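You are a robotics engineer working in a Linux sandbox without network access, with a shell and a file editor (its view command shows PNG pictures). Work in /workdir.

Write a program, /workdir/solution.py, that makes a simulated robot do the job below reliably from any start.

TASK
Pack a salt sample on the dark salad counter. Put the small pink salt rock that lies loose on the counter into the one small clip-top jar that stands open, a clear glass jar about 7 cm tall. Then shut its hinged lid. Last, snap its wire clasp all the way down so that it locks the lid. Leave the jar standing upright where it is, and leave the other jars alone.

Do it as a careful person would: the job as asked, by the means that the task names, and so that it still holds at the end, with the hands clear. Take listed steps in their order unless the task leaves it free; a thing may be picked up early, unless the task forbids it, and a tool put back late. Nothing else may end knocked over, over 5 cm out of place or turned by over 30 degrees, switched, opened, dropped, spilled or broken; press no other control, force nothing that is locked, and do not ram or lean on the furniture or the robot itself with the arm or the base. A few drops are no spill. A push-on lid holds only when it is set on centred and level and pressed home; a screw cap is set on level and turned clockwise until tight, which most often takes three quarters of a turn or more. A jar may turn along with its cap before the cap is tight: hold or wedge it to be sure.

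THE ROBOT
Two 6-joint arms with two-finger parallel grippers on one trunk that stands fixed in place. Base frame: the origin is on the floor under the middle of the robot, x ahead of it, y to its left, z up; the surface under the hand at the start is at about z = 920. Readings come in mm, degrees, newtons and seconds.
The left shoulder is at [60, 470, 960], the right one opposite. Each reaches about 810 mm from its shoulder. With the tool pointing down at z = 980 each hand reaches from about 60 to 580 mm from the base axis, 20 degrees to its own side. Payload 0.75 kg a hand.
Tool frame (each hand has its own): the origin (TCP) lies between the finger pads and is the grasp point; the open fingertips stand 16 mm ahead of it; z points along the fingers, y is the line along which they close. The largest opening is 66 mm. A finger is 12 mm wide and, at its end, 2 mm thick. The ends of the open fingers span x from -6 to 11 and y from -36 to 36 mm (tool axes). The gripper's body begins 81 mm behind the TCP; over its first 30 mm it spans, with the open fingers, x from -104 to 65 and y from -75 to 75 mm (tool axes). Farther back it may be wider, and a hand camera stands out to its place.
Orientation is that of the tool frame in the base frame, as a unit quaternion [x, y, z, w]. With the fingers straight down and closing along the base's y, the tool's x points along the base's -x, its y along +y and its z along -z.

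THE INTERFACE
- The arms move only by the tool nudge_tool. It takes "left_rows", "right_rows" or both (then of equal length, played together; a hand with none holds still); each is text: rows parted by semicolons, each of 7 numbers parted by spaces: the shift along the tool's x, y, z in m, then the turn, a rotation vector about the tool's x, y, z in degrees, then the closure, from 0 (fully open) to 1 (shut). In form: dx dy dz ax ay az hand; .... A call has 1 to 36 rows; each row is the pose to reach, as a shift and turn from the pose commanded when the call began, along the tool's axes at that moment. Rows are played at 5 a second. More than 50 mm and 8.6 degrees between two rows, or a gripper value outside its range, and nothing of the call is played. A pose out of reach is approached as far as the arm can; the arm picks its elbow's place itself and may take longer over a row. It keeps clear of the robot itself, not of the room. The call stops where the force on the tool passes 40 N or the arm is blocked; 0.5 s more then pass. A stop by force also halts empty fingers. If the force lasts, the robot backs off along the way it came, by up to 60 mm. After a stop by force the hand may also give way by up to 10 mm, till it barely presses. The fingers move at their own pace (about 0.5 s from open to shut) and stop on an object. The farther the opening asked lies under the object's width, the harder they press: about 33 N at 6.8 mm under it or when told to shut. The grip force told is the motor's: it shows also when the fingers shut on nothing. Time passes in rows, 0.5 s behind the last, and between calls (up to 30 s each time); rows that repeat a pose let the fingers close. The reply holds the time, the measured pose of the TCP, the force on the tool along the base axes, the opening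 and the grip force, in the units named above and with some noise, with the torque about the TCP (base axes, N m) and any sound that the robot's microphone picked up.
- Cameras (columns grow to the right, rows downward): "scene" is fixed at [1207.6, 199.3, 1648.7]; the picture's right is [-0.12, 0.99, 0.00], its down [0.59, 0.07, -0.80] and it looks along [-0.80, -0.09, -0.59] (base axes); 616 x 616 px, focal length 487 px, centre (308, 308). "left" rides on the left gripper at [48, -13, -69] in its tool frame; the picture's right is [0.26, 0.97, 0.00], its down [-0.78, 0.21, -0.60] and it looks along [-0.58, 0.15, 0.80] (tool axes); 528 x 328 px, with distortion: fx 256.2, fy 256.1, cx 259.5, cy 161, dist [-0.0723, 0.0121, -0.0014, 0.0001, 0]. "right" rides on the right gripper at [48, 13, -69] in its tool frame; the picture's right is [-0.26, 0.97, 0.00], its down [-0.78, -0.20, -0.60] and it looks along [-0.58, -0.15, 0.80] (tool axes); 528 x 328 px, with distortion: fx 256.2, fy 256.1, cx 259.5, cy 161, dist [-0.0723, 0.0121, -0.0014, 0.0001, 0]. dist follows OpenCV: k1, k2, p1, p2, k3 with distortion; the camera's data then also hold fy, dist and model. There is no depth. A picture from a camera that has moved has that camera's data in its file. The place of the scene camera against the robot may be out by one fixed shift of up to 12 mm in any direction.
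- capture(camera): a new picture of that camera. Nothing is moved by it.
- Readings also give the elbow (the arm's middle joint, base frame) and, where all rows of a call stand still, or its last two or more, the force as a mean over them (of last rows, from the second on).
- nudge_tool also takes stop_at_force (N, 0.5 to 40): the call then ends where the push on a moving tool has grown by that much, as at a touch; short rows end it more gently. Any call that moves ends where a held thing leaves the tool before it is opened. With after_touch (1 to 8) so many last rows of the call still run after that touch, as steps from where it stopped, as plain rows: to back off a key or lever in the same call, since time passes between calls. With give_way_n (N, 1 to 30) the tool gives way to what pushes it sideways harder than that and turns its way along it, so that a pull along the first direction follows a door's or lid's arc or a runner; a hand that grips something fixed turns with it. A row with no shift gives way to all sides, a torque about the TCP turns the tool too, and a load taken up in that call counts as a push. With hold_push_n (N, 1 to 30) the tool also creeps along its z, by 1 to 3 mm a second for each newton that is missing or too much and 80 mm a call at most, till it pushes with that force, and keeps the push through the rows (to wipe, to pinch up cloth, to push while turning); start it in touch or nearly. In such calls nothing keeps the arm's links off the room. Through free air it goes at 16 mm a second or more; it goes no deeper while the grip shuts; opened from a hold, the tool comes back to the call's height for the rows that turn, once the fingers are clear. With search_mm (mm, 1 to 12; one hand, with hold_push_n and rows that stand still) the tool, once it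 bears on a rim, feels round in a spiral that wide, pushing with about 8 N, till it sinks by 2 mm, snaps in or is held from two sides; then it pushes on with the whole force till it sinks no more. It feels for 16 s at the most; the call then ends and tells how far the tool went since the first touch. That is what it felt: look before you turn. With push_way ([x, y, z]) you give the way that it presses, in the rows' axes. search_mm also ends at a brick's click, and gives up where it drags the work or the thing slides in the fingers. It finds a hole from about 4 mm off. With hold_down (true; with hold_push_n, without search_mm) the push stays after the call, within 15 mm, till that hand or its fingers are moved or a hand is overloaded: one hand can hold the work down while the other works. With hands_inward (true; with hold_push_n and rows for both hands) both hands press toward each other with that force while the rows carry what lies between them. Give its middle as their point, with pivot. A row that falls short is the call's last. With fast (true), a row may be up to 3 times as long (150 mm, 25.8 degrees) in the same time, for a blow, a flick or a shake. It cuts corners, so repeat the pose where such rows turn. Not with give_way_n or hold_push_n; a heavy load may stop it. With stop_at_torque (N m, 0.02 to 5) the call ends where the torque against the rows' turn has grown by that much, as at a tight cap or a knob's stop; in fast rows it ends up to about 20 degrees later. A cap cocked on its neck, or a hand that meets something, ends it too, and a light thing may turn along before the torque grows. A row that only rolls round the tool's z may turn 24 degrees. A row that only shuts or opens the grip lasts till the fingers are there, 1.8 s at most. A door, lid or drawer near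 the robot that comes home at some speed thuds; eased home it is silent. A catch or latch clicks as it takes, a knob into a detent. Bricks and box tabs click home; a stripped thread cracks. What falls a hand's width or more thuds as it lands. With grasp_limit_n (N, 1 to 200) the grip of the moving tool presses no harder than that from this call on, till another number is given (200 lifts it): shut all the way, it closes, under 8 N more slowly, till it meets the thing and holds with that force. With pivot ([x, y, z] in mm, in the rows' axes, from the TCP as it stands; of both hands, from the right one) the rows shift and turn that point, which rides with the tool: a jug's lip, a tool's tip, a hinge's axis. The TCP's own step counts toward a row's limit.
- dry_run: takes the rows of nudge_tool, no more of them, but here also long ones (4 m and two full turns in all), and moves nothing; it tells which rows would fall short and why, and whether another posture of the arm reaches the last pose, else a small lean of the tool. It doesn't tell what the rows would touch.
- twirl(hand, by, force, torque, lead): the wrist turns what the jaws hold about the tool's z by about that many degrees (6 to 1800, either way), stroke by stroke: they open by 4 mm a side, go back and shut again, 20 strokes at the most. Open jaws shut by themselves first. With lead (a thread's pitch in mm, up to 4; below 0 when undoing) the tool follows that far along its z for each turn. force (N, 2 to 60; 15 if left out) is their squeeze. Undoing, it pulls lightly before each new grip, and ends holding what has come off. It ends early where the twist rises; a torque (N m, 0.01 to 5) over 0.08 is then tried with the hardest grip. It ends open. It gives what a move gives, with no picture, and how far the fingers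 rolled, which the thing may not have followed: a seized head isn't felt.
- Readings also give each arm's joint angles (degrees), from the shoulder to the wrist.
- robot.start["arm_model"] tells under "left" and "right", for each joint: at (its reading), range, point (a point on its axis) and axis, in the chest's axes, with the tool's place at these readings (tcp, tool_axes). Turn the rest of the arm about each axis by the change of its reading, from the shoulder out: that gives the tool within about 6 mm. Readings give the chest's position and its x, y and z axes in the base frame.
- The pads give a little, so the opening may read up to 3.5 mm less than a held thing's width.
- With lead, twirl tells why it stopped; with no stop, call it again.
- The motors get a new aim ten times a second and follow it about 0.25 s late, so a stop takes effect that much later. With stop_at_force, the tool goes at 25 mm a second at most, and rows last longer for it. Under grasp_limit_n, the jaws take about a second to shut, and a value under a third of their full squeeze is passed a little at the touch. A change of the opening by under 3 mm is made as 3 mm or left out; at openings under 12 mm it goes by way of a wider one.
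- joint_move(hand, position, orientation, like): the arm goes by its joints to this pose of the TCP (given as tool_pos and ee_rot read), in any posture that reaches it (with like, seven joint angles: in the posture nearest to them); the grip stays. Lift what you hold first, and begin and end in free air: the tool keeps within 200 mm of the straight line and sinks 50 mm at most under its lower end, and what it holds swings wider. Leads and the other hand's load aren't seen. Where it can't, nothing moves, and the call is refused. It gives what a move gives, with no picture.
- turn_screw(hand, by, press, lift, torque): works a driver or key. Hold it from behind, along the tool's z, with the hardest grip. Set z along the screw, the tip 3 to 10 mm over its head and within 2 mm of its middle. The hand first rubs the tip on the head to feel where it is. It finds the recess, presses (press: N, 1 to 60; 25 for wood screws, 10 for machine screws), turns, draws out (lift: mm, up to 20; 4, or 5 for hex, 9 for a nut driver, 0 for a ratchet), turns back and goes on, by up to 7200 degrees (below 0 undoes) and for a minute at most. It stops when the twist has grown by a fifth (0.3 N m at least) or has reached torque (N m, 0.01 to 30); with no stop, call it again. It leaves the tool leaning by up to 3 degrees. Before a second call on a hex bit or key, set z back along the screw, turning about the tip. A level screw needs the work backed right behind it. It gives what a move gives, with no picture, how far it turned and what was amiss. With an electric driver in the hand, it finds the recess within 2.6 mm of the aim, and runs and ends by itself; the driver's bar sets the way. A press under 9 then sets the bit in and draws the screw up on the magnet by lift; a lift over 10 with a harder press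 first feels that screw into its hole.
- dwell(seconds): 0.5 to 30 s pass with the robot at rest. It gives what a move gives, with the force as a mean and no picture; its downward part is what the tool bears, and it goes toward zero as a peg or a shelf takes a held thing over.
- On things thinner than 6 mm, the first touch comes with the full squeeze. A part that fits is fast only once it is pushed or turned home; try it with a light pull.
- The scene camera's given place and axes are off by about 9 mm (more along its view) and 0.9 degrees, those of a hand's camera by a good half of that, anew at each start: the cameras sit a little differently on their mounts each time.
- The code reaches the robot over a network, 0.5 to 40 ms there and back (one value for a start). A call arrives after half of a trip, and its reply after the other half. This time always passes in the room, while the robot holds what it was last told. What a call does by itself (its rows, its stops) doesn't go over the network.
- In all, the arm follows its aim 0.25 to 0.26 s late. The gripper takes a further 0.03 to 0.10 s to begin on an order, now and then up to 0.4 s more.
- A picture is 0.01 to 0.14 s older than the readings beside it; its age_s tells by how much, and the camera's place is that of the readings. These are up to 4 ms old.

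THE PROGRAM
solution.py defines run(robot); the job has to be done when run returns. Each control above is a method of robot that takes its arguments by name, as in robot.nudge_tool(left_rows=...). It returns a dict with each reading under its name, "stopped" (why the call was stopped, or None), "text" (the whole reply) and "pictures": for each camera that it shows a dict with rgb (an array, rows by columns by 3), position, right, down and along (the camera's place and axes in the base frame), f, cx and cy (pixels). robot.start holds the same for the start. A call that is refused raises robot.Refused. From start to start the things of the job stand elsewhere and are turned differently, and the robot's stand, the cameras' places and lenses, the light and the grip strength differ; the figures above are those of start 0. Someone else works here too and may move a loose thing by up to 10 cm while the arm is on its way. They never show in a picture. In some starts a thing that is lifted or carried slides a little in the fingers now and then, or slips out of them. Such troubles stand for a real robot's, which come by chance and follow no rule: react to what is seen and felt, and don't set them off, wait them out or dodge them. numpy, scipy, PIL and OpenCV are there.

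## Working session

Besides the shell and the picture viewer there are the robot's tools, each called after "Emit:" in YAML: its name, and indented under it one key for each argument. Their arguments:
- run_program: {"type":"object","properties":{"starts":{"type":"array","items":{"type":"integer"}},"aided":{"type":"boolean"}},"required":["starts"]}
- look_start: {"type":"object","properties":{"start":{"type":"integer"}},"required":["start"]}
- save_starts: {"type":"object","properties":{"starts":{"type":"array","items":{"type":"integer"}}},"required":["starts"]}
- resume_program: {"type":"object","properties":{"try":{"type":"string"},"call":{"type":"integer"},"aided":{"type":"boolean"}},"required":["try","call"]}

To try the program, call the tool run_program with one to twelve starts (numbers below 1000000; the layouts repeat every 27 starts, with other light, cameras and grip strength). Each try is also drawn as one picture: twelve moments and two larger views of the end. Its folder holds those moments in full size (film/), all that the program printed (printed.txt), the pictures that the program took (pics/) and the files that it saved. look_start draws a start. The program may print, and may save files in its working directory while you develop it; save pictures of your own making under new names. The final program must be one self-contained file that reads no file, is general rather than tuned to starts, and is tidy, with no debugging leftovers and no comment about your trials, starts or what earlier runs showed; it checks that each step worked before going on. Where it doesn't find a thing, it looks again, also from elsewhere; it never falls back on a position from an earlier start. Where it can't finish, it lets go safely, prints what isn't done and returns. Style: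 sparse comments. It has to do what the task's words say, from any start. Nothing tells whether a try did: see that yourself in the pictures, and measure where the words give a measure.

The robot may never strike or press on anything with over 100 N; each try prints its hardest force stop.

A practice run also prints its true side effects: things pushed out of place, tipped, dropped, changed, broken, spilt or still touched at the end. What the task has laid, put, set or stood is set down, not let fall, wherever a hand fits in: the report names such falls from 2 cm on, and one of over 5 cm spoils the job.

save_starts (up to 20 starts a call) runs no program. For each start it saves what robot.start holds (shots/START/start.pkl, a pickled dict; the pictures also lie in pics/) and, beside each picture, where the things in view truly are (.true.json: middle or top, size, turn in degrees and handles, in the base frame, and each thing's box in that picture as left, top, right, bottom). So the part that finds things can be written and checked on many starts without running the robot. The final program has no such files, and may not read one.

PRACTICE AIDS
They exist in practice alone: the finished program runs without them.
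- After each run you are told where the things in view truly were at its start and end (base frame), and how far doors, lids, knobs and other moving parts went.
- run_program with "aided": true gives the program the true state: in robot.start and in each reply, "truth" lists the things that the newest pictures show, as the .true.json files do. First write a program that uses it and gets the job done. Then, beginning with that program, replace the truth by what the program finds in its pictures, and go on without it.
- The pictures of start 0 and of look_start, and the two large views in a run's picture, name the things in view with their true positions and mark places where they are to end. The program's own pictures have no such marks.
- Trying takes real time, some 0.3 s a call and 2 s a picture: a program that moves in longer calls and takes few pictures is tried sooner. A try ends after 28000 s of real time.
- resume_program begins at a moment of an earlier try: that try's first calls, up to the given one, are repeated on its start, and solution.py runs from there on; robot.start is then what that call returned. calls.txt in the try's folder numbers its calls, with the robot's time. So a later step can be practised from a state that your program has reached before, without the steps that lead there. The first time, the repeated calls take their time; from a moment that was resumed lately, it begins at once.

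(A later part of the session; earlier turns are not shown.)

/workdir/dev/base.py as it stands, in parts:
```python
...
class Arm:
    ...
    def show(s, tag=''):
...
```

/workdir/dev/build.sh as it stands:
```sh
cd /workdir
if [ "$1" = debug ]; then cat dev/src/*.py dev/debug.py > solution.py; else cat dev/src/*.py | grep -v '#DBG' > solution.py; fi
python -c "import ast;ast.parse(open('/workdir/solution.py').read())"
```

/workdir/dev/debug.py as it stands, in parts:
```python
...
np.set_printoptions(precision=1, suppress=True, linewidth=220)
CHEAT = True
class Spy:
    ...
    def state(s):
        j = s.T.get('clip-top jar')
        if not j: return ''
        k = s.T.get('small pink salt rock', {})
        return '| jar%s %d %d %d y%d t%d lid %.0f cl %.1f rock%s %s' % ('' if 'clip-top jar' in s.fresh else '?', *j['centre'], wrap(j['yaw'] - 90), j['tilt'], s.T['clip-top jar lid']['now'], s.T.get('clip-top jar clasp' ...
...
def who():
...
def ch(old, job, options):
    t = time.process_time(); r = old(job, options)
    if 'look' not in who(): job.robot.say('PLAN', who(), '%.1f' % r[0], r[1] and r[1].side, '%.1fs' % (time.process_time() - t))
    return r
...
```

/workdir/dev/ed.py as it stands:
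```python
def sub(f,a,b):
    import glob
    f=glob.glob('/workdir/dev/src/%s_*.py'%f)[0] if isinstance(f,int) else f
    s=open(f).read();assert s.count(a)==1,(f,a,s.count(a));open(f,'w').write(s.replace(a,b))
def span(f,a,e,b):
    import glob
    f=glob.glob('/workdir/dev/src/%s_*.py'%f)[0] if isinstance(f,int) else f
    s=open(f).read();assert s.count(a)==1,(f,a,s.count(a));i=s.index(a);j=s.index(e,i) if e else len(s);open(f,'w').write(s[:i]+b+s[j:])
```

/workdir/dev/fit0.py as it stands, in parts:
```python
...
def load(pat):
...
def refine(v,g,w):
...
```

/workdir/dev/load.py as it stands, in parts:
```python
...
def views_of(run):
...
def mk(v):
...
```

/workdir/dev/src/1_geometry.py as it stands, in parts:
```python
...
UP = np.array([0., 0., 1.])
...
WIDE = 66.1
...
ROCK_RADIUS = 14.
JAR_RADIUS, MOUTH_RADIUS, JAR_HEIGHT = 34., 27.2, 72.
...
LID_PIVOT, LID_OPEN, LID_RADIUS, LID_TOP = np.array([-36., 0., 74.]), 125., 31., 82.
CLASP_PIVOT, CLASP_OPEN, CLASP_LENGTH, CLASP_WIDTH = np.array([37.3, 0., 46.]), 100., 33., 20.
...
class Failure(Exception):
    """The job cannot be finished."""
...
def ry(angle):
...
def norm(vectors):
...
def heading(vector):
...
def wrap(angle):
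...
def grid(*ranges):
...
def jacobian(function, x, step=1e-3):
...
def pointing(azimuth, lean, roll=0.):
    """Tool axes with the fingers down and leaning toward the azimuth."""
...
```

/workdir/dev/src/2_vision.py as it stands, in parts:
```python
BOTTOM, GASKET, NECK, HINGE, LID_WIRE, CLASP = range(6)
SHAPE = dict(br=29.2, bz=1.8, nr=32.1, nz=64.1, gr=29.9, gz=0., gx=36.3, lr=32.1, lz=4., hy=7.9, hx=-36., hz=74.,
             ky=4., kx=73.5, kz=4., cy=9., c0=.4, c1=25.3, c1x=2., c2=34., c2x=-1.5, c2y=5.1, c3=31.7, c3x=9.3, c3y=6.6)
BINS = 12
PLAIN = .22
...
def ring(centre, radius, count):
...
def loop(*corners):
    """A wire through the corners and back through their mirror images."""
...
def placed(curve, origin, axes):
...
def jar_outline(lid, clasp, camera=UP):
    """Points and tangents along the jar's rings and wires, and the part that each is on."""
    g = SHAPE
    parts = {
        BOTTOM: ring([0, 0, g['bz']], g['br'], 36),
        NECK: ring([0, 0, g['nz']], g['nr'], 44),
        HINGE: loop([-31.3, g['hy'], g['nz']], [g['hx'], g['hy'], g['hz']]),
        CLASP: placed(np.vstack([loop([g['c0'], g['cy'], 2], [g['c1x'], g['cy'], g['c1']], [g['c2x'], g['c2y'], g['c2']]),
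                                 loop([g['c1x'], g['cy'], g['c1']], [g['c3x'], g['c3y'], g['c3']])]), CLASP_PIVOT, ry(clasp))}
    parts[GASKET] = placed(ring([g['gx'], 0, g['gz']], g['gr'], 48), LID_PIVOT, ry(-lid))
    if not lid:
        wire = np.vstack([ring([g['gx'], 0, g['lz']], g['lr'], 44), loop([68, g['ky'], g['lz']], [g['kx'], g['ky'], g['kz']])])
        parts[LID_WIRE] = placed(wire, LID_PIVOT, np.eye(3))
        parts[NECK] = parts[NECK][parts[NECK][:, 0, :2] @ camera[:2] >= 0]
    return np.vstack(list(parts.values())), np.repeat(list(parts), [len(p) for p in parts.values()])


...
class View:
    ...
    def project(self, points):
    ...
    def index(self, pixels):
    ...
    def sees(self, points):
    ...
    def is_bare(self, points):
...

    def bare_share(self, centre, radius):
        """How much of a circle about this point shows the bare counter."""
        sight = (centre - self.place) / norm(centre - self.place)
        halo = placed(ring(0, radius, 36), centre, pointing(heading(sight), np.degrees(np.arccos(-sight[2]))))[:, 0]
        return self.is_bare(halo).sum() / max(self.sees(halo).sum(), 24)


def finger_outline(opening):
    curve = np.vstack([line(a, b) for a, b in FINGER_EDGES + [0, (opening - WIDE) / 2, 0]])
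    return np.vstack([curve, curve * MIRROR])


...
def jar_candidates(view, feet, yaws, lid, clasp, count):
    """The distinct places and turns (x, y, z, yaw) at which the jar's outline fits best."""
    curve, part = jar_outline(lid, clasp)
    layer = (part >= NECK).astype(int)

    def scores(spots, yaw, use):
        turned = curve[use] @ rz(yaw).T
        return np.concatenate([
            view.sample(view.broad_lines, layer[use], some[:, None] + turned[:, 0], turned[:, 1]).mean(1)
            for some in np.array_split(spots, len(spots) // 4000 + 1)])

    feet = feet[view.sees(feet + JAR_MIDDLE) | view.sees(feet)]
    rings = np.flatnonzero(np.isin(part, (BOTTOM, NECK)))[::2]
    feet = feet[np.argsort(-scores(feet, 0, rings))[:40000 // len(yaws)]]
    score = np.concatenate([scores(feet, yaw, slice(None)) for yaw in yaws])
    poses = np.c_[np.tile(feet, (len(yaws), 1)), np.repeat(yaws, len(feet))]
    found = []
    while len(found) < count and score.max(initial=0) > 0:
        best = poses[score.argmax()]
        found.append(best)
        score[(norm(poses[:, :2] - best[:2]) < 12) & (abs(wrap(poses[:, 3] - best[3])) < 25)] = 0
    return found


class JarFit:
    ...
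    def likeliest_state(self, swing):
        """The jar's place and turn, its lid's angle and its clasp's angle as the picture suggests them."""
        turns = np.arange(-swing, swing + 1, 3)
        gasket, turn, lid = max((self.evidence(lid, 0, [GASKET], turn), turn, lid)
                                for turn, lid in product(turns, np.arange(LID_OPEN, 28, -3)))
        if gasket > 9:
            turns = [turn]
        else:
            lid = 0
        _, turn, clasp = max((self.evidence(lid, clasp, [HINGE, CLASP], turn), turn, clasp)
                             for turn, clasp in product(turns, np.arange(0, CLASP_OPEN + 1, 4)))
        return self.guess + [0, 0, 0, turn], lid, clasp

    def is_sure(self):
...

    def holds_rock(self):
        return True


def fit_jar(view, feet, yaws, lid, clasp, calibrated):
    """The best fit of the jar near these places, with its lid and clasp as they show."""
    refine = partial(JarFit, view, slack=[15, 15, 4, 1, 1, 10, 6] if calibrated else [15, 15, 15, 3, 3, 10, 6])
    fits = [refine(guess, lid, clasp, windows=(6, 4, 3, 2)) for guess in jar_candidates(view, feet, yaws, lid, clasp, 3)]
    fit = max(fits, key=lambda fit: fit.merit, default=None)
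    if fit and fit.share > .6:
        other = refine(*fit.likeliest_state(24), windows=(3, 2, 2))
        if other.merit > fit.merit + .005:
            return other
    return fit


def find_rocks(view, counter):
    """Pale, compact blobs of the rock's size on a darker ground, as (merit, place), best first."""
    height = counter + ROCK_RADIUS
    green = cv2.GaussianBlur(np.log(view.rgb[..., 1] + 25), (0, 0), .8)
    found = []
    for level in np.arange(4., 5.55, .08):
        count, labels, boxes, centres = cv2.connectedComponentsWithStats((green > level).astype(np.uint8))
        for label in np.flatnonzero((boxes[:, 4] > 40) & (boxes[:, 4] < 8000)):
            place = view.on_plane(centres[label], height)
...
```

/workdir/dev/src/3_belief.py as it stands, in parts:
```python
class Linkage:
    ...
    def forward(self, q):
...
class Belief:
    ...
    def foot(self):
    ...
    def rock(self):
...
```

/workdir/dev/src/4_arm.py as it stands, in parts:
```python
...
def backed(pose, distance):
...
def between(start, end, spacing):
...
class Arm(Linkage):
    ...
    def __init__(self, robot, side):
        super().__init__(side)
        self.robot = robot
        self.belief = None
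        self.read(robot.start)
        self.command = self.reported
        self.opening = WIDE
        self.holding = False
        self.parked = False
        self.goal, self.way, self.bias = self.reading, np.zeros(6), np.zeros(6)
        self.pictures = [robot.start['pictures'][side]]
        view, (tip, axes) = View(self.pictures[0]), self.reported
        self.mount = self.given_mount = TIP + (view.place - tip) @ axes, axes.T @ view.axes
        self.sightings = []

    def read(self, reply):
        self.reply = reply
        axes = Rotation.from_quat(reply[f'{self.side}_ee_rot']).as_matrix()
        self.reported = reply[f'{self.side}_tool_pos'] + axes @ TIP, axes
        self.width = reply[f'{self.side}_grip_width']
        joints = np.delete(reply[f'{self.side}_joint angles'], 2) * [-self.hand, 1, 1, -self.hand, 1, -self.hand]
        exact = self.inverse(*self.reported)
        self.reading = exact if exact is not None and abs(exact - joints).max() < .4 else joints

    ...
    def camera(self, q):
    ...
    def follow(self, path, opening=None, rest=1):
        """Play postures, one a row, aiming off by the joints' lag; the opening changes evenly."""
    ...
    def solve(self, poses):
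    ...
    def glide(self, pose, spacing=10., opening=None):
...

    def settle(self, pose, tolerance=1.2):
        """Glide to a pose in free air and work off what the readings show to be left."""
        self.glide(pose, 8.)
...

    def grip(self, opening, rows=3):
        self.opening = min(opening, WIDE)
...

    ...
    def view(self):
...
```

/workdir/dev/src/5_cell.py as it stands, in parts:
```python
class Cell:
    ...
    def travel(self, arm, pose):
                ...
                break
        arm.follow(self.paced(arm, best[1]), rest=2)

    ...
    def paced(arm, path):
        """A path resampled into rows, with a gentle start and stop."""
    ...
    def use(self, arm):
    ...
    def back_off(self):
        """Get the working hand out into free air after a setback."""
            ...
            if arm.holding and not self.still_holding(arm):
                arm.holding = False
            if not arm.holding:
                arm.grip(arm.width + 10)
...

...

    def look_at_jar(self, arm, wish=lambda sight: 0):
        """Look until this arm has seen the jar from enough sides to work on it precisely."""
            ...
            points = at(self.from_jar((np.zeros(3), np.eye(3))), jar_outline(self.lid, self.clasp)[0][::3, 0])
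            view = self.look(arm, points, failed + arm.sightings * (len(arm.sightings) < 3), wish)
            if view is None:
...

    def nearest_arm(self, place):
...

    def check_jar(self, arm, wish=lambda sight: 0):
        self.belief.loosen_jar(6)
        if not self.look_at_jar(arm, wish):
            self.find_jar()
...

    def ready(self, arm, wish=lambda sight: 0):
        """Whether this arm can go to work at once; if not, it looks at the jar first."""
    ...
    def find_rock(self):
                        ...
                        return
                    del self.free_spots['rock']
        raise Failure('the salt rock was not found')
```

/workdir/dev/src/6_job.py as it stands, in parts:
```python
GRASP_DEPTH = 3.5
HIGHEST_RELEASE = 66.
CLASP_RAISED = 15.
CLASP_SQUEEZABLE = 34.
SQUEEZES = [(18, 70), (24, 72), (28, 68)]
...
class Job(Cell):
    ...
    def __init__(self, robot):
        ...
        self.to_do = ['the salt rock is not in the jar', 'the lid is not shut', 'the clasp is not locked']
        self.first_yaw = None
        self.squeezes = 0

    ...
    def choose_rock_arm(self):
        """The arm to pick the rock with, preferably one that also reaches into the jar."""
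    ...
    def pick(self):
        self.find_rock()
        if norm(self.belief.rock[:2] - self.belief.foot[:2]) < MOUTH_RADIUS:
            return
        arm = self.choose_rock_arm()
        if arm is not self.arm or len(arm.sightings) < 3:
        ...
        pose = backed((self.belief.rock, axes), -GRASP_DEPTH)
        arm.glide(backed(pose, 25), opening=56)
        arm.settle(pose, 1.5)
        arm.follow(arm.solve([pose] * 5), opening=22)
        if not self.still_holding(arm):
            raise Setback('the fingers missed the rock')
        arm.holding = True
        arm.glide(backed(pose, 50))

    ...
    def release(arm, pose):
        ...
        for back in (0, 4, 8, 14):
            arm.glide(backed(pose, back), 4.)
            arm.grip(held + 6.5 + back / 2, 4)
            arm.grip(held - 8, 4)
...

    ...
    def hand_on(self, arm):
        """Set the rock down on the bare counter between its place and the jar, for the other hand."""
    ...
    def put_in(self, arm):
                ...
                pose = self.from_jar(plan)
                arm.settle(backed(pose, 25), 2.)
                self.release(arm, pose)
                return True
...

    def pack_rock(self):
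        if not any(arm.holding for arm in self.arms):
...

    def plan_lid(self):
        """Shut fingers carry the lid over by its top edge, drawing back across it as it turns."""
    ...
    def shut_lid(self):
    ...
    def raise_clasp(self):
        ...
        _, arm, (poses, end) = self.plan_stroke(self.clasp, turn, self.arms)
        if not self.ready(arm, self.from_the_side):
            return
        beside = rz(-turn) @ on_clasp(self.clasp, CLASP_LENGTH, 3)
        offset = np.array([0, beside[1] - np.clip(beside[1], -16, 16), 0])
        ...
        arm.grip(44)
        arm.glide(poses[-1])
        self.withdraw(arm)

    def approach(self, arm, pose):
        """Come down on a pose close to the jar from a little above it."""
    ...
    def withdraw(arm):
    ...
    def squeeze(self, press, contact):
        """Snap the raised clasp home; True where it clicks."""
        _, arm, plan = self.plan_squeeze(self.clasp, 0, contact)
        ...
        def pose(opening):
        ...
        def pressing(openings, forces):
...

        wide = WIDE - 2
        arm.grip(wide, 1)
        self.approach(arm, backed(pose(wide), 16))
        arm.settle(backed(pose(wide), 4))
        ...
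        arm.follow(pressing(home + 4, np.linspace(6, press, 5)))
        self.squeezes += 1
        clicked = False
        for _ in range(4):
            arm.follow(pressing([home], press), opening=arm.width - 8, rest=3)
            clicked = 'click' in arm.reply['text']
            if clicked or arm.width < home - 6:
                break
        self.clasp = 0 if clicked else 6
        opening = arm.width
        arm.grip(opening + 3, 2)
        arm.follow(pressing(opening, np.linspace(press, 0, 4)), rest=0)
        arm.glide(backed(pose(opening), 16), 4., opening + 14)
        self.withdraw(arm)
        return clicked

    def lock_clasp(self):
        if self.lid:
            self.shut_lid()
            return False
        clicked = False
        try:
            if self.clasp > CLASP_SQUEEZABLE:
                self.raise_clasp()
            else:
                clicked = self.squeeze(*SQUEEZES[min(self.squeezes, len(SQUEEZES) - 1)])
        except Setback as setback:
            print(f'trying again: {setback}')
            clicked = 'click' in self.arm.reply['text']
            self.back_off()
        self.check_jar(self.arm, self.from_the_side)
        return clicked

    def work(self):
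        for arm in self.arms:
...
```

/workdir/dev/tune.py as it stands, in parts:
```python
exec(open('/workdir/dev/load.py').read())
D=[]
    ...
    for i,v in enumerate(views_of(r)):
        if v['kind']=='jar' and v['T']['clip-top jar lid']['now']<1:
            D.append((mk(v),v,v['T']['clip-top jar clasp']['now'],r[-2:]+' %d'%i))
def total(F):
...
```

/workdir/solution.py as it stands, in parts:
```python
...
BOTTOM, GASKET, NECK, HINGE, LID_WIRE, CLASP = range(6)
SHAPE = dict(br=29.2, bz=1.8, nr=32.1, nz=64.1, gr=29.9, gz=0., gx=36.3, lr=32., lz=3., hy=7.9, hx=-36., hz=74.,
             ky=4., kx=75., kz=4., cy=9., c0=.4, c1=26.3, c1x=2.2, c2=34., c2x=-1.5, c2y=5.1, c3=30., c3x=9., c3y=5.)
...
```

View /tmp/m.png

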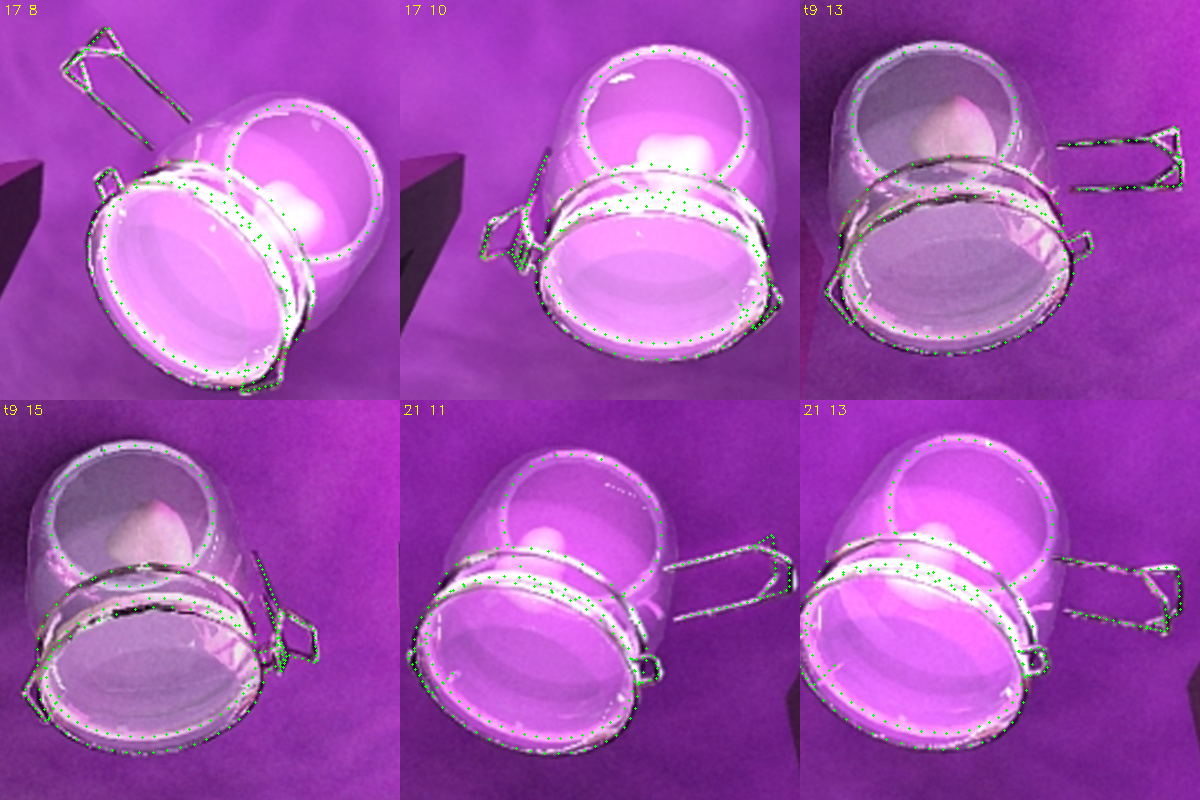

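```bash
cd /workdir && cat > /tmp/e.py <<'E'
from ed import *
span(2,"SHAPE = dict","BINS = 12","")
span(2,"    g = SHAPE","    return np.vstack(list(parts","""    fork = [1.9, 9, 25.2]
    wire = np.vstack([loop([.3, 9, 2], fork, [-1.5, 5.1, 34]), loop(fork, [9.2, 7, 31.8])])
    parts = {BOTTOM: ring([0, 0, 1.8], 29.2, 36),
             GASKET: placed(ring([36.3, 0, 0], 29.9, 48), LID_PIVOT, ry(-lid)),
             NECK: ring([0, 0, 64.1], 32.1, 44),
             HINGE: loop([-31.3, 7.9, 64.1], [-36, 7.9, 74]),
             CLASP: placed(wire, CLASP_PIVOT, ry(clasp))}
    if not lid:
        parts[LID_WIRE] = np.vstack([ring([.3, 0, 79], 31.6, 44), loop([32, 4, 79], [37.2, 4, 77.5])])
        parts[NECK] = parts[NECK][parts[NECK][:, 0, :2] @ camera[:2] >= 0]
""")
sub(2,"""        return True


def fit_jar""","""        return self.rock_contrast() > .25

    def rock_contrast(self):
        \"\"\"How much paler than the jar's floor the palest rock-sized patch in it is.\"\"\"
        def shade(points):
            pixels = self.view.index(self.view.project(self.guess[:3] + points))
            return np.log(self.view.rgb[..., 1] + 25)[pixels] * self.view.clear[pixels]

        floor = grid(np.arange(-24, 25, 2), np.arange(-24, 25, 2), [0])
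        patch = grid(*[np.arange(-8, 9, 2)] * 3)
        patches = floor[norm(floor) < 18, None] + patch[norm(patch) < 8.5] + (ROCK_RADIUS + 4) * UP
        ground = shade(floor[norm(floor) < 25] + 3 * UP)
        return np.percentile(shade(patches), 15, axis=1).max() - np.percentile(np.r_[ground[ground > 0], 9], 25)


def fit_jar""")
sub(2,"np.arange(LID_OPEN, 28, -3)))","np.r_[LID_OPEN, np.arange(30, 119, 4)]))")
sub(2,"""        other = refine(*fit.likeliest_state(24), windows=(3, 2, 2))
        if other.merit > fit.merit + .005:
            return other
""","""        other = refine(*fit.likeliest_state(24), windows=(3, 2, 2))
        if other.merit > fit.merit + .01 or other.lid > lid:
            return other
""")
sub(2,"np.isin(part, (BOTTOM, NECK)))[::2]","np.isin(part, (BOTTOM, NECK if lid else GASKET)))[::2]")
E
PYTHONPATH=dev python /tmp/e.py
cat > dev/t_fit.py <<'E'
exec(open('/workdir/dev/load.py').read())
rng=np.random.default_rng(0)
for r in sys.argv[1:]:
    for i,v in enumerate(views_of(r)):
        if v['kind']!='jar':continue
        T=v['T'];w=mk(v);L=T['clip-top jar lid']['now'];C=T['clip-top jar clasp']['now'];L=0 if L<1 else L
        inside=norm(np.subtract(T['clip-top jar']['centre'],T['small pink salt rock']['centre']))<30
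        o='%s %2d L%3.0f C%3.0f'%(r[-2:],i,L,C);t=time.time()
        for name,l,c,wide in (('true',L,C,0),('lid',125-L,C,0),('cl',L,(C+45)%100,0),('wide',L,C,1)):
            reach,swing=(135,180) if wide else (30,32);sp=np.arange(-reach,reach+1,3)
            f=fit_jar(w,v['foot2']+[*rng.uniform(-.6,.6,2)*reach,0]+grid(sp,sp,[0]),v['yaw2']+rng.uniform(-10,10)+np.arange(-swing,swing,4),l,c,v['n']>1)
            e=f.guess-np.r_[v['foot2'],v['yaw2']];e[3]=wrap(e[3])
            if name=='true':e0=e;o+=' %.2f sh%.2f c%+.1f rock %d %.2f'%(f.score,f.share,f.clasp-C,inside,f.rock_contrast())
            elif not(f.is_sure() and norm((e-e0)[:3])<1.5 and abs(e[3]-e0[3])<2 and f.lid==L and abs(f.clasp-C)<5):o+=' | %s %s %.2f %s L%.0f C%.0f'%(name,f.is_sure(),f.score,(e-e0).round(),f.lid,f.clasp)
        print(o,flush=True)
E
export OMP_NUM_THREADS=1; time (python dev/t_fit.py 026_start17 026_start9 > /tmp/a.txt & python dev/t_fit.py 026_start21; wait; cat /tmp/a.txt)
```

```text
21  0 L125 C100 0.69 sh1.00 c-0.4 rock 0 0.17
21  1 L125 C100 0.68 sh0.94 c+0.0 rock 0 0.35
21  2 L125 C100 0.66 sh0.93 c-0.3 rock 0 0.22 | cl True 0.65 [ 0. -0. -0. -0.] L125 C92
21  6 L125 C100 0.68 sh0.88 c-2.3 rock 1 1.06 | lid True 0.68 [ 0. -1. -1. -0.] L118 C97 | cl True 0.67 [ 1. -1. -2. -1.] L118 C66
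21  7 L125 C100 0.66 sh1.00 c+0.0 rock 1 0.82 | lid True 0.52 [  4.   1. -10.   1.] L0 C96
21  8 L125 C100 0.62 sh1.00 c-0.3 rock 1 0.41 | lid True 0.56 [ 0.  2. -4.  1.] L125 C75
21  9 L125 C100 0.48 sh1.00 c+0.0 rock 1 0.38
17  0 L125 C100 0.67 sh1.00 c+0.0 rock 0 0.21
17  1 L125 C100 0.72 sh0.86 c-0.5 rock 0 0.04 | lid True 0.63 [ 1. -0. -7.  1.] L0 C96 | cl True 0.67 [-1.  0.  0. -1.] L125 C66
17  2 L125 C100 0.65 sh1.00 c+0.0 rock 0 0.18 | lid True 0.65 [-1.  0. -2.  0.] L125 C99
17  6 L125 C100 0.73 sh1.00 c+0.0 rock 1 1.11 | cl True 0.70 [-0.  0. -0. -1.] L125 C82Traceback (most recent call last):
  File "/workdir/dev/t_fit.py", line 11, in <module>
    f=fit_jar(w,v['foot2']+[*rng.uniform(-.6,.6,2)*reach,0]+grid(sp,sp,[0]),v['yaw2']+rng.uniform(-10,10)+np.arange(-swing,swing,4),l,c,v['n']>1)
                ~^^^^^^^^^
KeyError: 'foot2'
Traceback (most recent call last):
  File "/workdir/dev/t_fit.py", line 11, in <module>
    f=fit_jar(w,v['foot2']+[*rng.uniform(-.6,.6,2)*reach,0]+grid(sp,sp,[0]),v['yaw2']+rng.uniform(-10,10)+np.arange(-swing,swing,4),l,c,v['n']>1)
                ~^^^^^^^^^
KeyError: 'foot2'

real	0m19.619s
user	0m30.520s
sys	0m0.355s
```

```bash
cd /workdir && cat > /tmp/e.py <<'E'
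from ed import *
span(2,"    def rock_contrast","def find_rocks",'''    def rock_contrast(self):
        """How much paler than its surroundings the palest rock-sized patch on the jar's floor is."""
        view = self.view
        green = np.log(view.rgb[..., 1] + 25)
        spots = grid(np.arange(-18, 19, 2), np.arange(-18, 19, 2), [ROCK_RADIUS + 4])
        spots = self.guess[:3] + spots[norm(spots[:, :2]) < 18.5, None]
        circle = view.halo(self.guess[:3])
        inner = view.index(view.project(spots + np.vstack([3 * circle, 6 * circle, 8 * circle])))
        outer = view.index(view.project(spots + 19 * circle))
        return (np.percentile((green * view.clear)[inner], 20, axis=1) - np.percentile(green[outer], 65, axis=1)).max()


def fit_jar(view, feet, yaws, lid, clasp, calibrated):
    """The best fit of the jar near these places, with its lid and clasp as they show."""
    refine = partial(JarFit, view, slack=[15, 15, 4, 1, 1, 10, 6] if calibrated else [15, 15, 15, 3, 3, 10, 6])
    fits = []
    for state in {0, lid or LID_OPEN}:
        guesses = jar_candidates(view, feet, yaws, state, clasp, 3)
        if guesses:
            fit = max((refine(guess, state, clasp, windows=(6, 4, 3, 2)) for guess in guesses), key=lambda f: f.merit)
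            other = refine(*fit.likeliest_state(24), windows=(3, 2, 2))
            fits.append(other if other.merit > fit.merit + .01 else fit)
    return max(fits, key=lambda fit: fit.merit, default=None)


''')
span(2,'    def bare_share(self','\n\ndef finger_outline','''    def halo(self, centre):
        """A unit circle that faces the camera from this point."""
        sight = (centre - self.place) / norm(centre - self.place)
        return ring(0, 1, 36)[:, 0] @ pointing(heading(sight), np.degrees(np.arccos(-sight[2]))).T

    def bare_share(self, centre, radius):
        circle = centre + radius * self.halo(centre)
        return self.is_bare(circle).sum() / max(self.sees(circle).sum(), 24)
''')
sub('/workdir/dev/t_fit.py',"        T=v['T'];","        v.setdefault('foot2',v['foot']);v.setdefault('yaw2',v['yaw']);T=v['T'];")
E
PYTHONPATH=dev python /tmp/e.py
export OMP_NUM_THREADS=1; time (python dev/t_fit.py 026_start17 026_start9 > /tmp/a.txt & python dev/t_fit.py 026_start21; wait; cat /tmp/a.txt)
```

```text
21  0 L125 C100 0.69 sh1.00 c-0.4 rock 0 0.07
21  1 L125 C100 0.69 sh0.94 c-0.3 rock 0 0.16
21  2 L125 C100 0.66 sh0.93 c-0.3 rock 0 0.09 | cl True 0.65 [ 0. -0. -0. -0.] L125 C92
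21  6 L125 C100 0.68 sh0.88 c-3.4 rock 1 1.05 | lid True 0.68 [ 0. -0. -0.  0.] L118 C97 | cl True 0.67 [ 0. -0. -1. -1.] L118 C66 | wide True 0.68 [-0.  1.  1.  0.] L125 C98
21  7 L125 C100 0.66 sh1.00 c+0.0 rock 1 0.64
21  8 L125 C100 0.62 sh1.00 c-0.3 rock 1 0.21
21  9 L125 C100 0.48 sh1.00 c+0.0 rock 1 0.25
21 10 L  0 C100 0.60 sh1.00 c-0.6 rock 1 0.34
21 11 L  0 C100 0.62 sh1.00 c-0.0 rock 1 0.42
21 12 L  0 C100 0.63 sh1.00 c-0.1 rock 1 0.43
21 13 L  0 C 61 0.60 sh1.00 c-0.1 rock 1 0.43
21 14 L  0 C 27 0.56 sh1.00 c+1.2 rock 1 0.31
21 15 L  0 C  0 0.56 sh1.00 c+0.5 rock 1 0.41
17  0 L125 C100 0.67 sh1.00 c+0.0 rock 0 0.06
17  1 L125 C100 0.72 sh0.86 c-0.5 rock 0 0.02 | cl True 0.67 [-1.  0.  0. -1.] L125 C66
17  2 L125 C100 0.66 sh1.00 c-0.2 rock 0 0.16
17  6 L125 C100 0.73 sh1.00 c-0.3 rock 1 1.06 | cl True 0.70 [-0.  0.  0. -0.] L125 C82
17  7 L  0 C100 0.60 sh1.00 c-0.6 rock 1 0.32
17  8 L  0 C 62 0.59 sh1.00 c+0.6 rock 1 0.31
17  9 L  0 C 27 0.57 sh1.00 c+0.3 rock 1 0.32
17 10 L  0 C  0 0.57 sh1.00 c+0.0 rock 1 0.35
t9  0 L125 C100 0.70 sh1.00 c-0.2 rock 0 0.15
t9  1 L125 C100 0.70 sh1.00 c+0.0 rock 0 0.10
t9  2 L125 C100 0.67 sh1.00 c+0.0 rock 0 0.28
t9  4 L125 C100 0.68 sh1.00 c-0.1 rock 0 0.10
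t9  5 L125 C100 0.64 sh0.92 c-1.5 rock 0 0.05
t9  6 L125 C100 0.68 sh1.00 c+0.0 rock 0 0.04
t9 10 L125 C100 0.70 sh0.92 c-2.0 rock 1 0.55 | cl True 0.68 [ 1. -1. -2. -1.] L125 C86
t9 11 L125 C100 0.70 sh1.00 c+0.0 rock 1 0.34
t9 12 L  0 C100 0.59 sh0.99 c-0.2 rock 1 0.36
t9 13 L  0 C 64 0.61 sh1.00 c-0.6 rock 1 0.35
t9 14 L  0 C 26 0.61 sh1.00 c+0.4 rock 1 0.27
t9 15 L  0 C  0 0.59 sh1.00 c+0.3 rock 1 0.33
real	2m10.955s
user	3m35.098s
sys	0m0.633s
```

```bash
cd /workdir && cat > /tmp/e.py <<'E'
from ed import *
span(4,"    def settle(self","    def grip(self",'''    def settle(self, pose, tolerance=1.3):
        """Glide to a pose in two stages, taking out the first one's error, then aim the wrist at it."""
        halfway = between(self.forward(self.goal + self.offsets), pose, 1.)
        self.glide(halfway[len(halfway) // 2], 7.)
        self.bias = self.bias + .7 * (self.reading - self.goal)
        self.glide(pose, 6.)
        for _ in range(2):
            tip, slope = jacobian(lambda q: self.forward(q)[0], self.joints)
            ease = np.array([.3, 0, 0, 1, 1, 0])
            slope = slope * ease
            step = slope.T @ np.linalg.solve(slope @ slope.T + np.eye(3), pose[0] - tip)
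            if not tolerance < norm(slope @ step) < 8:
                return
            self.bias = self.bias - step * ease
            self.way = np.where(abs(step * ease) > .1, np.sign(step), self.way)
            self.follow([self.goal + self.offsets])

''')
sub(4,"        self.reply = reply\n","        self.reply = reply\n        self.clicked |= 'click' in reply['text']\n")
sub(4,"        self.belief = None\n","        self.belief = None\n        self.clicked = False\n")
sub(5,"        arm.follow(self.paced(arm, best[1]), rest=2)","        arm.bias = np.zeros(6)\n        arm.follow(self.paced(arm, best[1]), rest=2)")
span(2,"    def holds_rock","    def rock_contrast","")
sub(6,"""                arm.settle(backed(pose, 25), 2.)
                self.release""","""                arm.settle(pose)
                self.release""")
sub(6,"""            arm.glide(backed(pose, back), 4.)
            arm.grip(held""","""            if back:
                arm.glide(backed(pose, back), 4.)
            arm.grip(held""")
sub(6,"""        arm.glide(backed(pose, 25), opening=56)
        arm.settle(pose, 1.5)
""","""        arm.grip(56, 1)
        arm.settle(pose, 1.5)
""")
sub(6,"""        self.find_rock()
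        if norm(self.belief.rock[:2] - self.belief.foot[:2]) < MOUTH_RADIUS:
            return
        arm = self.choose_rock_arm()""","""        arm = self.choose_rock_arm()""")
sub(6,"        arm.holding = True\n","        arm.holding = self.rock_taken = True\n")
sub(6,"        self.first_yaw = None\n","        self.rock_taken = False\n        self.first_yaw = None\n")
span(6,"    def pack_rock","    def plan_lid",'''    def rock_in_jar(self, looks):
        """How clearly the rock shows inside the jar, from as steep a view as the arm gets."""
        clearest, earlier = 0, []
        while len(earlier) < looks and clearest < ROCK_PLAIN:
            self.check_jar(self.nearest_arm(self.belief.foot) if earlier else self.arm,
                           lambda sight: 25 * (1 + sight[2]), earlier)
            clearest = max(clearest, self.fit.rock_contrast())
            earlier.append(self.fit.view.axes)
        return clearest

    def pack_rock(self):
        if not any(arm.holding for arm in self.arms):
            if self.rock_taken and self.rock_in_jar(1) > ROCK_PLAIN:
                return True
            if not self.find_rock():
                if self.rock_in_jar(3) > ROCK_FAINT:
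                    return True
                raise Failure('the salt rock was not found')
            self.pick()
        arm = next(arm for arm in self.arms if arm.holding)
        self.use(arm)
        if not self.put_in(arm):
            self.hand_on(arm)
            return False
        return not arm.holding and self.rock_in_jar(2) > ROCK_PLAIN

''')
sub(6,"""        arm.holding = False
        arm.glide(backed(pose, 50))""","""        arm.holding = self.rock_taken = False
        arm.glide(backed(pose, 50))""")
sub(6,"GRASP_DEPTH = 3.5\n","GRASP_DEPTH = 3.5\nROCK_PLAIN, ROCK_FAINT = .42, .25\n")
sub(5,"def look_at_jar(self, arm, wish=lambda sight: 0):","def look_at_jar(self, arm, wish=lambda sight: 0, earlier=()):")
sub(5,"failed + arm.sightings * (len(arm.sightings) < 3), wish)","[*earlier, *failed] + arm.sightings * (len(arm.sightings) < 3), wish)")
sub(5,"def check_jar(self, arm, wish=lambda sight: 0):","def check_jar(self, arm, wish=lambda sight: 0, earlier=()):")
sub(5,"if not self.look_at_jar(arm, wish):","if not self.look_at_jar(arm, wish, earlier):")
sub(5,"""                        return
                    del self.free_spots['rock']
        raise Failure('the salt rock was not found')""","""                        return True
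                    del self.free_spots['rock']
        return False""")
span(6,"        self.squeezes += 1\n","    def work(self",'''        self.squeezes += 1
        for _ in range(4):
            if arm.clicked or arm.width < home - 6:
                break
            arm.follow(pressing([home], press), opening=arm.width - 8, rest=3)
        self.clasp = 3
        arm.opening, free = arm.width, arm.width + 12
        arm.follow(pressing(np.linspace(arm.width, free, 4), [press, .8 * press, .5 * press, .2 * press]), opening=free)
        arm.glide(backed(pose(free), 16), 5.)
        self.withdraw(arm)

    def lock_clasp(self):
        """Done once the clasp is seen home after a click, or after every squeeze has left it there."""
        if self.lid:
            self.shut_lid()
            return False
        try:
            if self.clasp > CLASP_SQUEEZABLE:
                worked = self.raise_clasp()
            else:
                worked = self.squeeze(*SQUEEZES[min(self.squeezes, len(SQUEEZES) - 1)])
            if not worked:
                return False
        except Setback as setback:
            print(f'trying again: {setback}')
            self.back_off()
        clicked = self.arm.clicked
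        self.check_jar(self.arm, self.from_the_side)
        return self.lid == 0 and (self.clasp < 4 if clicked else self.clasp < 1.5 and self.squeezes >= len(SQUEEZES))

''')
sub(6,"""        arm.glide(backed(pose(free), 16), 5.)
        self.withdraw(arm)
""","""        arm.glide(backed(pose(free), 16), 5.)
        self.withdraw(arm)
        return True
""")
sub(6,"""        arm.glide(poses[-1])
        self.withdraw(arm)
""","""        arm.glide(poses[-1])
        self.withdraw(arm)
        return True
""")
sub(6,"""        if not self.ready(arm, self.from_the_side):
            return
""","""        if not self.ready(arm, self.from_the_side):
            return False
""")
sub(6,'''"""Snap the raised clasp home; True where it clicks."""''','''"""Snap the raised clasp home while one finger holds the lid down."""''')
sub(6,"        wide = WIDE - 2\n","        wide = WIDE - 2\n        arm.clicked = False\n")
sub('/workdir/dev/debug.py',"CHEAT = True","CHEAT = False")
sub('/workdir/dev/debug.py',"if 'look' not in who():","if 'look' not in who() and 'choose_' not in who():")
E
PYTHONPATH=dev python /tmp/e.py && sh dev/build.sh debug && python - <<'E'
import pickle;print(pickle.load(open('/workdir/shots/0/start.pkl','rb')).keys())
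E
```

```text
dict_keys(['stopped', 'text', 't', 'left_tool_pos', 'left_ee_rot', 'left_ft_force', 'left_ft_torque', 'left_grip_width', 'left_gripper_force', 'left_joint angles', 'left_elbow', 'right_tool_pos', 'right_ee_rot', 'right_ft_force', 'right_ft_torque', 'right_grip_width', 'right_gripper_force', 'right_joint angles', 'right_elbow', 'chest position', 'chest axes', 'pictures', 'arm_model'])
```

Emit:
run_program:
  starts: [13,2,23,39,12]
  aided: true

```text
start 13: the program ran to its end; ended at 239 s after 116 calls; force stops 0; side effects: none; picture: runs/027_start13/film.png
truly, at the start (base frame, mm): small pink salt rock middle [675.0, 295.0, 931.0], turned 179.0 degrees; clip-top jar middle [557.0, 70.0, 952.0], turned -133.0 degrees; clip-top jar lid middle [601.0, 28.0, 1017.0], turned to 125.0 degrees (shut 0.0, open 125.0); clip-top jar clasp middle [515.0, 109.0, 954.0], turned to 100.0 degrees (shut 0.0, open 100.0); clump of cucumber slices middle [558.0, -357.0, 1017.0], turned -43.0 degrees; clump of cucumber slices middle [544.0, -309.0, 1017.0], turned -103.0 degrees; clump of cucumber slices middle [545.0, -338.0, 979.0], turned -70.0 degrees; big cork lid middle [592.0, -320.0, 1125.0], turned 83.0 degrees; clump of cucumber slices middle [584.0, -370.0, 979.0], turned -10.0 degrees; clump of cucumber slices middle [607.0, -368.0, 1017.0], turned 17.0 degrees; clump of cucumber slices middle [562.0, -360.0, 941.0], turned -37.0 degrees; clump of cucumber slices middle [543.0, -314.0, 941.0], turned -97.0 degrees; clump of cucumber slices middle [554.0, -288.0, 979.0], turned -130.0 degrees; big pickle jar middle [592.0, -320.0, 1016.0], turned 83.0 degrees; clump of cucumber slices middle [578.0, -273.0, 1017.0],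 turned -163.0 degrees; clump of cucumber slices middle [612.0, -366.0, 941.0], turned 23.0 degrees
truly, at the end (base frame, mm): small pink salt rock middle [558.0, 68.0, 936.0], turned 154.0 degrees; clip-top jar middle [556.0, 72.0, 952.0], turned -133.0 degrees; clip-top jar lid middle [556.0, 72.0, 995.0], turned to -0.0 degrees (shut 0.0, open 125.0); clip-top jar clasp middle [525.0, 100.0, 983.0], turned to 0.0 degrees (shut 0.0, open 100.0); big cork lid middle [592.0, -320.0, 1125.0], turned 83.0 degrees; clump of cucumber slices middle [558.0, -357.0, 1017.0], turned -43.0 degrees; clump of cucumber slices middle [544.0, -309.0, 1017.0], turned -103.0 degrees; clump of cucumber slices middle [545.0, -338.0, 979.0], turned -70.0 degrees; clump of cucumber slices middle [554.0, -288.0, 979.0], turned -130.0 degrees; clump of cucumber slices middle [607.0, -368.0, 1017.0], turned 17.0 degrees; clump of cucumber slices middle [584.0, -370.0, 979.0], turned -10.0 degrees; clump of cucumber slices middle [578.0, -273.0, 1017.0], turned -163.0 degrees; clump of cucumber slices middle [543.0, -314.0, 941.0], turned -97.0 degrees; big pickle jar middle [592.0, -320.0, 1016.0], turned 83.0 degrees; clump of cucumber slices middle [562.0, -360.0, 941.0], turned -37.0 degrees; clump of cucumber slices middle [641.0, -332.0, 1017.0], turned 77.0 degrees
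truly, parts that move: clip-top jar lid turns from 0 (shut) to 125 (open) degrees: 125 at the start, -0 to 125 on the way, -0 at the end; clip-top jar clasp turns from 0 (shut) to 100 (open) degrees: 100 at the start, -0 to 100 on the way, 0 at the end

start 2: the program ran to its end; ended at 82 s after 37 calls; force stops 0; side effects: salt rock is still touched; picture: runs/027_start2/film.png
truly, at the start (base frame, mm): small pink salt rock middle [577.0, -9.0, 939.0], turned 179.0 degrees; clip-top jar middle [480.0, -112.0, 960.0], turned -64.0 degrees; clip-top jar lid middle [535.0, -86.0, 1025.0], turned to 125.0 degrees (shut 0.0, open 125.0); clip-top jar clasp middle [429.0, -137.0, 962.0], turned to 100.0 degrees (shut 0.0, open 100.0)
truly, at the end (base frame, mm): small pink salt rock middle [554.0, 18.0, 972.0], turned 180.0 degrees; clip-top jar middle [480.0, -112.0, 960.0], turned -64.0 degrees; clip-top jar lid middle [535.0, -86.0, 1025.0], turned to 125.0 degrees (shut 0.0, open 125.0); clip-top jar clasp middle [429.0, -137.0, 962.0], turned to 100.0 degrees (shut 0.0, open 100.0); big cork lid middle [604.0, -686.0, 1133.0], turned 84.0 degrees
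truly, parts that move: clip-top jar lid turns from 0 (shut) to 125 (open) degrees: 125 at the start, 125 to 125 on the way, 125 at the end; clip-top jar clasp turns from 0 (shut) to 100 (open) degrees: 100 at the start, 100 to 100 on the way, 100 at the end
Not finished, no place on the counter is within the reach of both hands: the salt rock is not in the jar, the lid is not shut, the clasp is not locked.

start 23: the program ran to its end; ended at 325 s after 168 calls; force stops 2, the hardest at 40 N; side effects: none; picture: runs/027_start23/film.png
truly, at the start (base frame, mm): small pink salt rock middle [479.0, 76.0, 937.0], turned -125.0 degrees; clip-top jar middle [429.0, -59.0, 959.0], turned 133.0 degrees; clip-top jar lid middle [384.0, -101.0, 1024.0], turned to 125.0 degrees (shut 0.0, open 125.0); clip-top jar clasp middle [470.0, -20.0, 961.0], turned to 100.0 degrees (shut 0.0, open 100.0)
truly, at the end (base frame, mm): small pink salt rock middle [423.0, -45.0, 942.0], turned -61.0 degrees; clip-top jar middle [431.0, -52.0, 959.0], turned 161.0 degrees; clip-top jar lid middle [431.0, -52.0, 1002.0], turned to -0.0 degrees (shut 0.0, open 125.0); clip-top jar clasp middle [444.0, -12.0, 990.0], turned to 0.0 degrees (shut 0.0, open 100.0); clump of cucumber slices middle [588.0, -480.0, 1024.0], turned -92.0 degrees; big cork lid middle [638.0, -482.0, 1132.0], turned 94.0 degrees; clump of cucumber slices middle [614.0, -438.0, 1024.0], turned -152.0 degrees; clump of cucumber slices middle [594.0, -458.0, 986.0], turned -119.0 degrees; clump of cucumber slices middle [611.0, -524.0, 1024.0], turned -32.0 degrees; clump of cucumber slices middle [595.0, -508.0, 986.0], turned -59.0 degrees; clump of cucumber slices middle [588.0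, -485.0, 948.0], turned -86.0 degrees; big pickle jar middle [638.0, -482.0, 1023.0], turned 94.0 degrees; clump of cucumber slices middle [637.0, -432.0, 986.0], turned -179.0 degrees; clump of cucumber slices middle [610.0, -440.0, 948.0], turned -146.0 degrees; clump of cucumber slices middle [664.0, -439.0, 1024.0], turned 148.0 degrees
truly, parts that move: clip-top jar lid turns from 0 (shut) to 125 (open) degrees: 125 at the start, -0 to 125 on the way, -0 at the end; clip-top jar clasp turns from 0 (shut) to 100 (open) degrees: 100 at the start, -0 to 100 on the way, 0 at the end
trying again: stopped in row 6 (left hand): the force on the tool passed its limit at 40 N (the readings are from after the stop); the commanded pose is now the measured one
trying again: stopped in row 6 (left hand): the force on the tool passed its limit at 40 N (the readings are from after the stop); the commanded pose is now the measured one

start 39: the program ran to its end; ended at 306 s after 160 calls; force stops 3, the hardest at 40 N; side effects: none; picture: runs/027_start39/film.png
truly, at the start (base frame, mm): small pink salt rock middle [702.0, 102.0, 930.0], turned 108.0 degrees; clip-top jar middle [574.0, -167.0, 951.0], turned 47.0 degrees; clip-top jar lid middle [529.0, -126.0, 1016.0], turned to 125.0 degrees (shut 0.0, open 125.0); clip-top jar clasp middle [617.0, -206.0, 953.0], turned to 100.0 degrees (shut 0.0, open 100.0); iced tea dispenser middle [721.0, 664.0, 1110.0], turned 96.0 degrees
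truly, at the end (base frame, mm): small pink salt rock middle [569.0, -165.0, 935.0], turned 79.0 degrees; clip-top jar middle [574.0, -168.0, 951.0], turned 27.0 degrees; clip-top jar lid middle [574.0, -168.0, 994.0], turned to -0.0 degrees (shut 0.0, open 125.0); clip-top jar clasp middle [594.0, -206.0, 982.0], turned to 0.0 degrees (shut 0.0, open 100.0)
truly, parts that move: clip-top jar lid turns from 0 (shut) to 125 (open) degrees: 125 at the start, -0 to 125 on the way, -0 at the end; clip-top jar clasp turns from 0 (shut) to 100 (open) degrees: 100 at the start, -0 to 100 on the way, 0 at the end
trying again: stopped in row 2 (right hand): the force on the tool passed its limit at 40 N (the readings are from after the stop); the commanded pose is now the measured one
trying again: stopped in row 4 (right hand): the force on the tool passed its limit at 40 N (the readings are from after the stop); the commanded pose is now the measured one
trying again: stopped in row 4 (right hand): the force on the tool passed its limit at 40 N (the readings are from after the stop); the commanded pose is now the measured one

start 12: the program ran to its end; ended at 333 s after 170 calls; force stops 1, the hardest at 40 N; side effects: none; picture: runs/027_start12/film.png
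truly, at the start (base frame, mm): small pink salt rock middle [657.0, 47.0, 944.0], turned 108.0 degrees; clip-top jar middle [530.0, -222.0, 965.0], turned 47.0 degrees; clip-top jar lid middle [485.0, -181.0, 1030.0], turned to 125.0 degrees (shut 0.0, open 125.0); clip-top jar clasp middle [572.0, -261.0, 967.0], turned to 100.0 degrees (shut 0.0, open 100.0); iced tea dispenser middle [676.0, 609.0, 1124.0], turned 96.0 degrees; wooden block middle [648.0, 606.0, 954.0], turned 96.0 degrees
truly, at the end (base frame, mm): small pink salt rock middle [528.0, -214.0, 946.0], turned -87.0 degrees; clip-top jar middle [529.0, -226.0, 965.0], turned 51.0 degrees; clip-top jar lid middle [529.0, -226.0, 1008.0], turned to -0.0 degrees (shut 0.0, open 125.0); clip-top jar clasp middle [561.0, -252.0, 996.0], turned to 0.0 degrees (shut 0.0, open 100.0); clump of cucumber slices middle [635.0, -610.0, 1030.0], turned -90.0 degrees
truly, parts that move: clip-top jar lid turns from 0 (shut) to 125 (open) degrees: 125 at the start, -0 to 125 on the way, -0 at the end; clip-top jar clasp turns from 0 (shut) to 100 (open) degrees: 100 at the start, -0 to 100 on the way, 0 at the end
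trying again: stopped in row 6 (right hand): the force on the tool passed its limit at 40 N (the readings are from after the stop); the commanded pose is now the measured one
```

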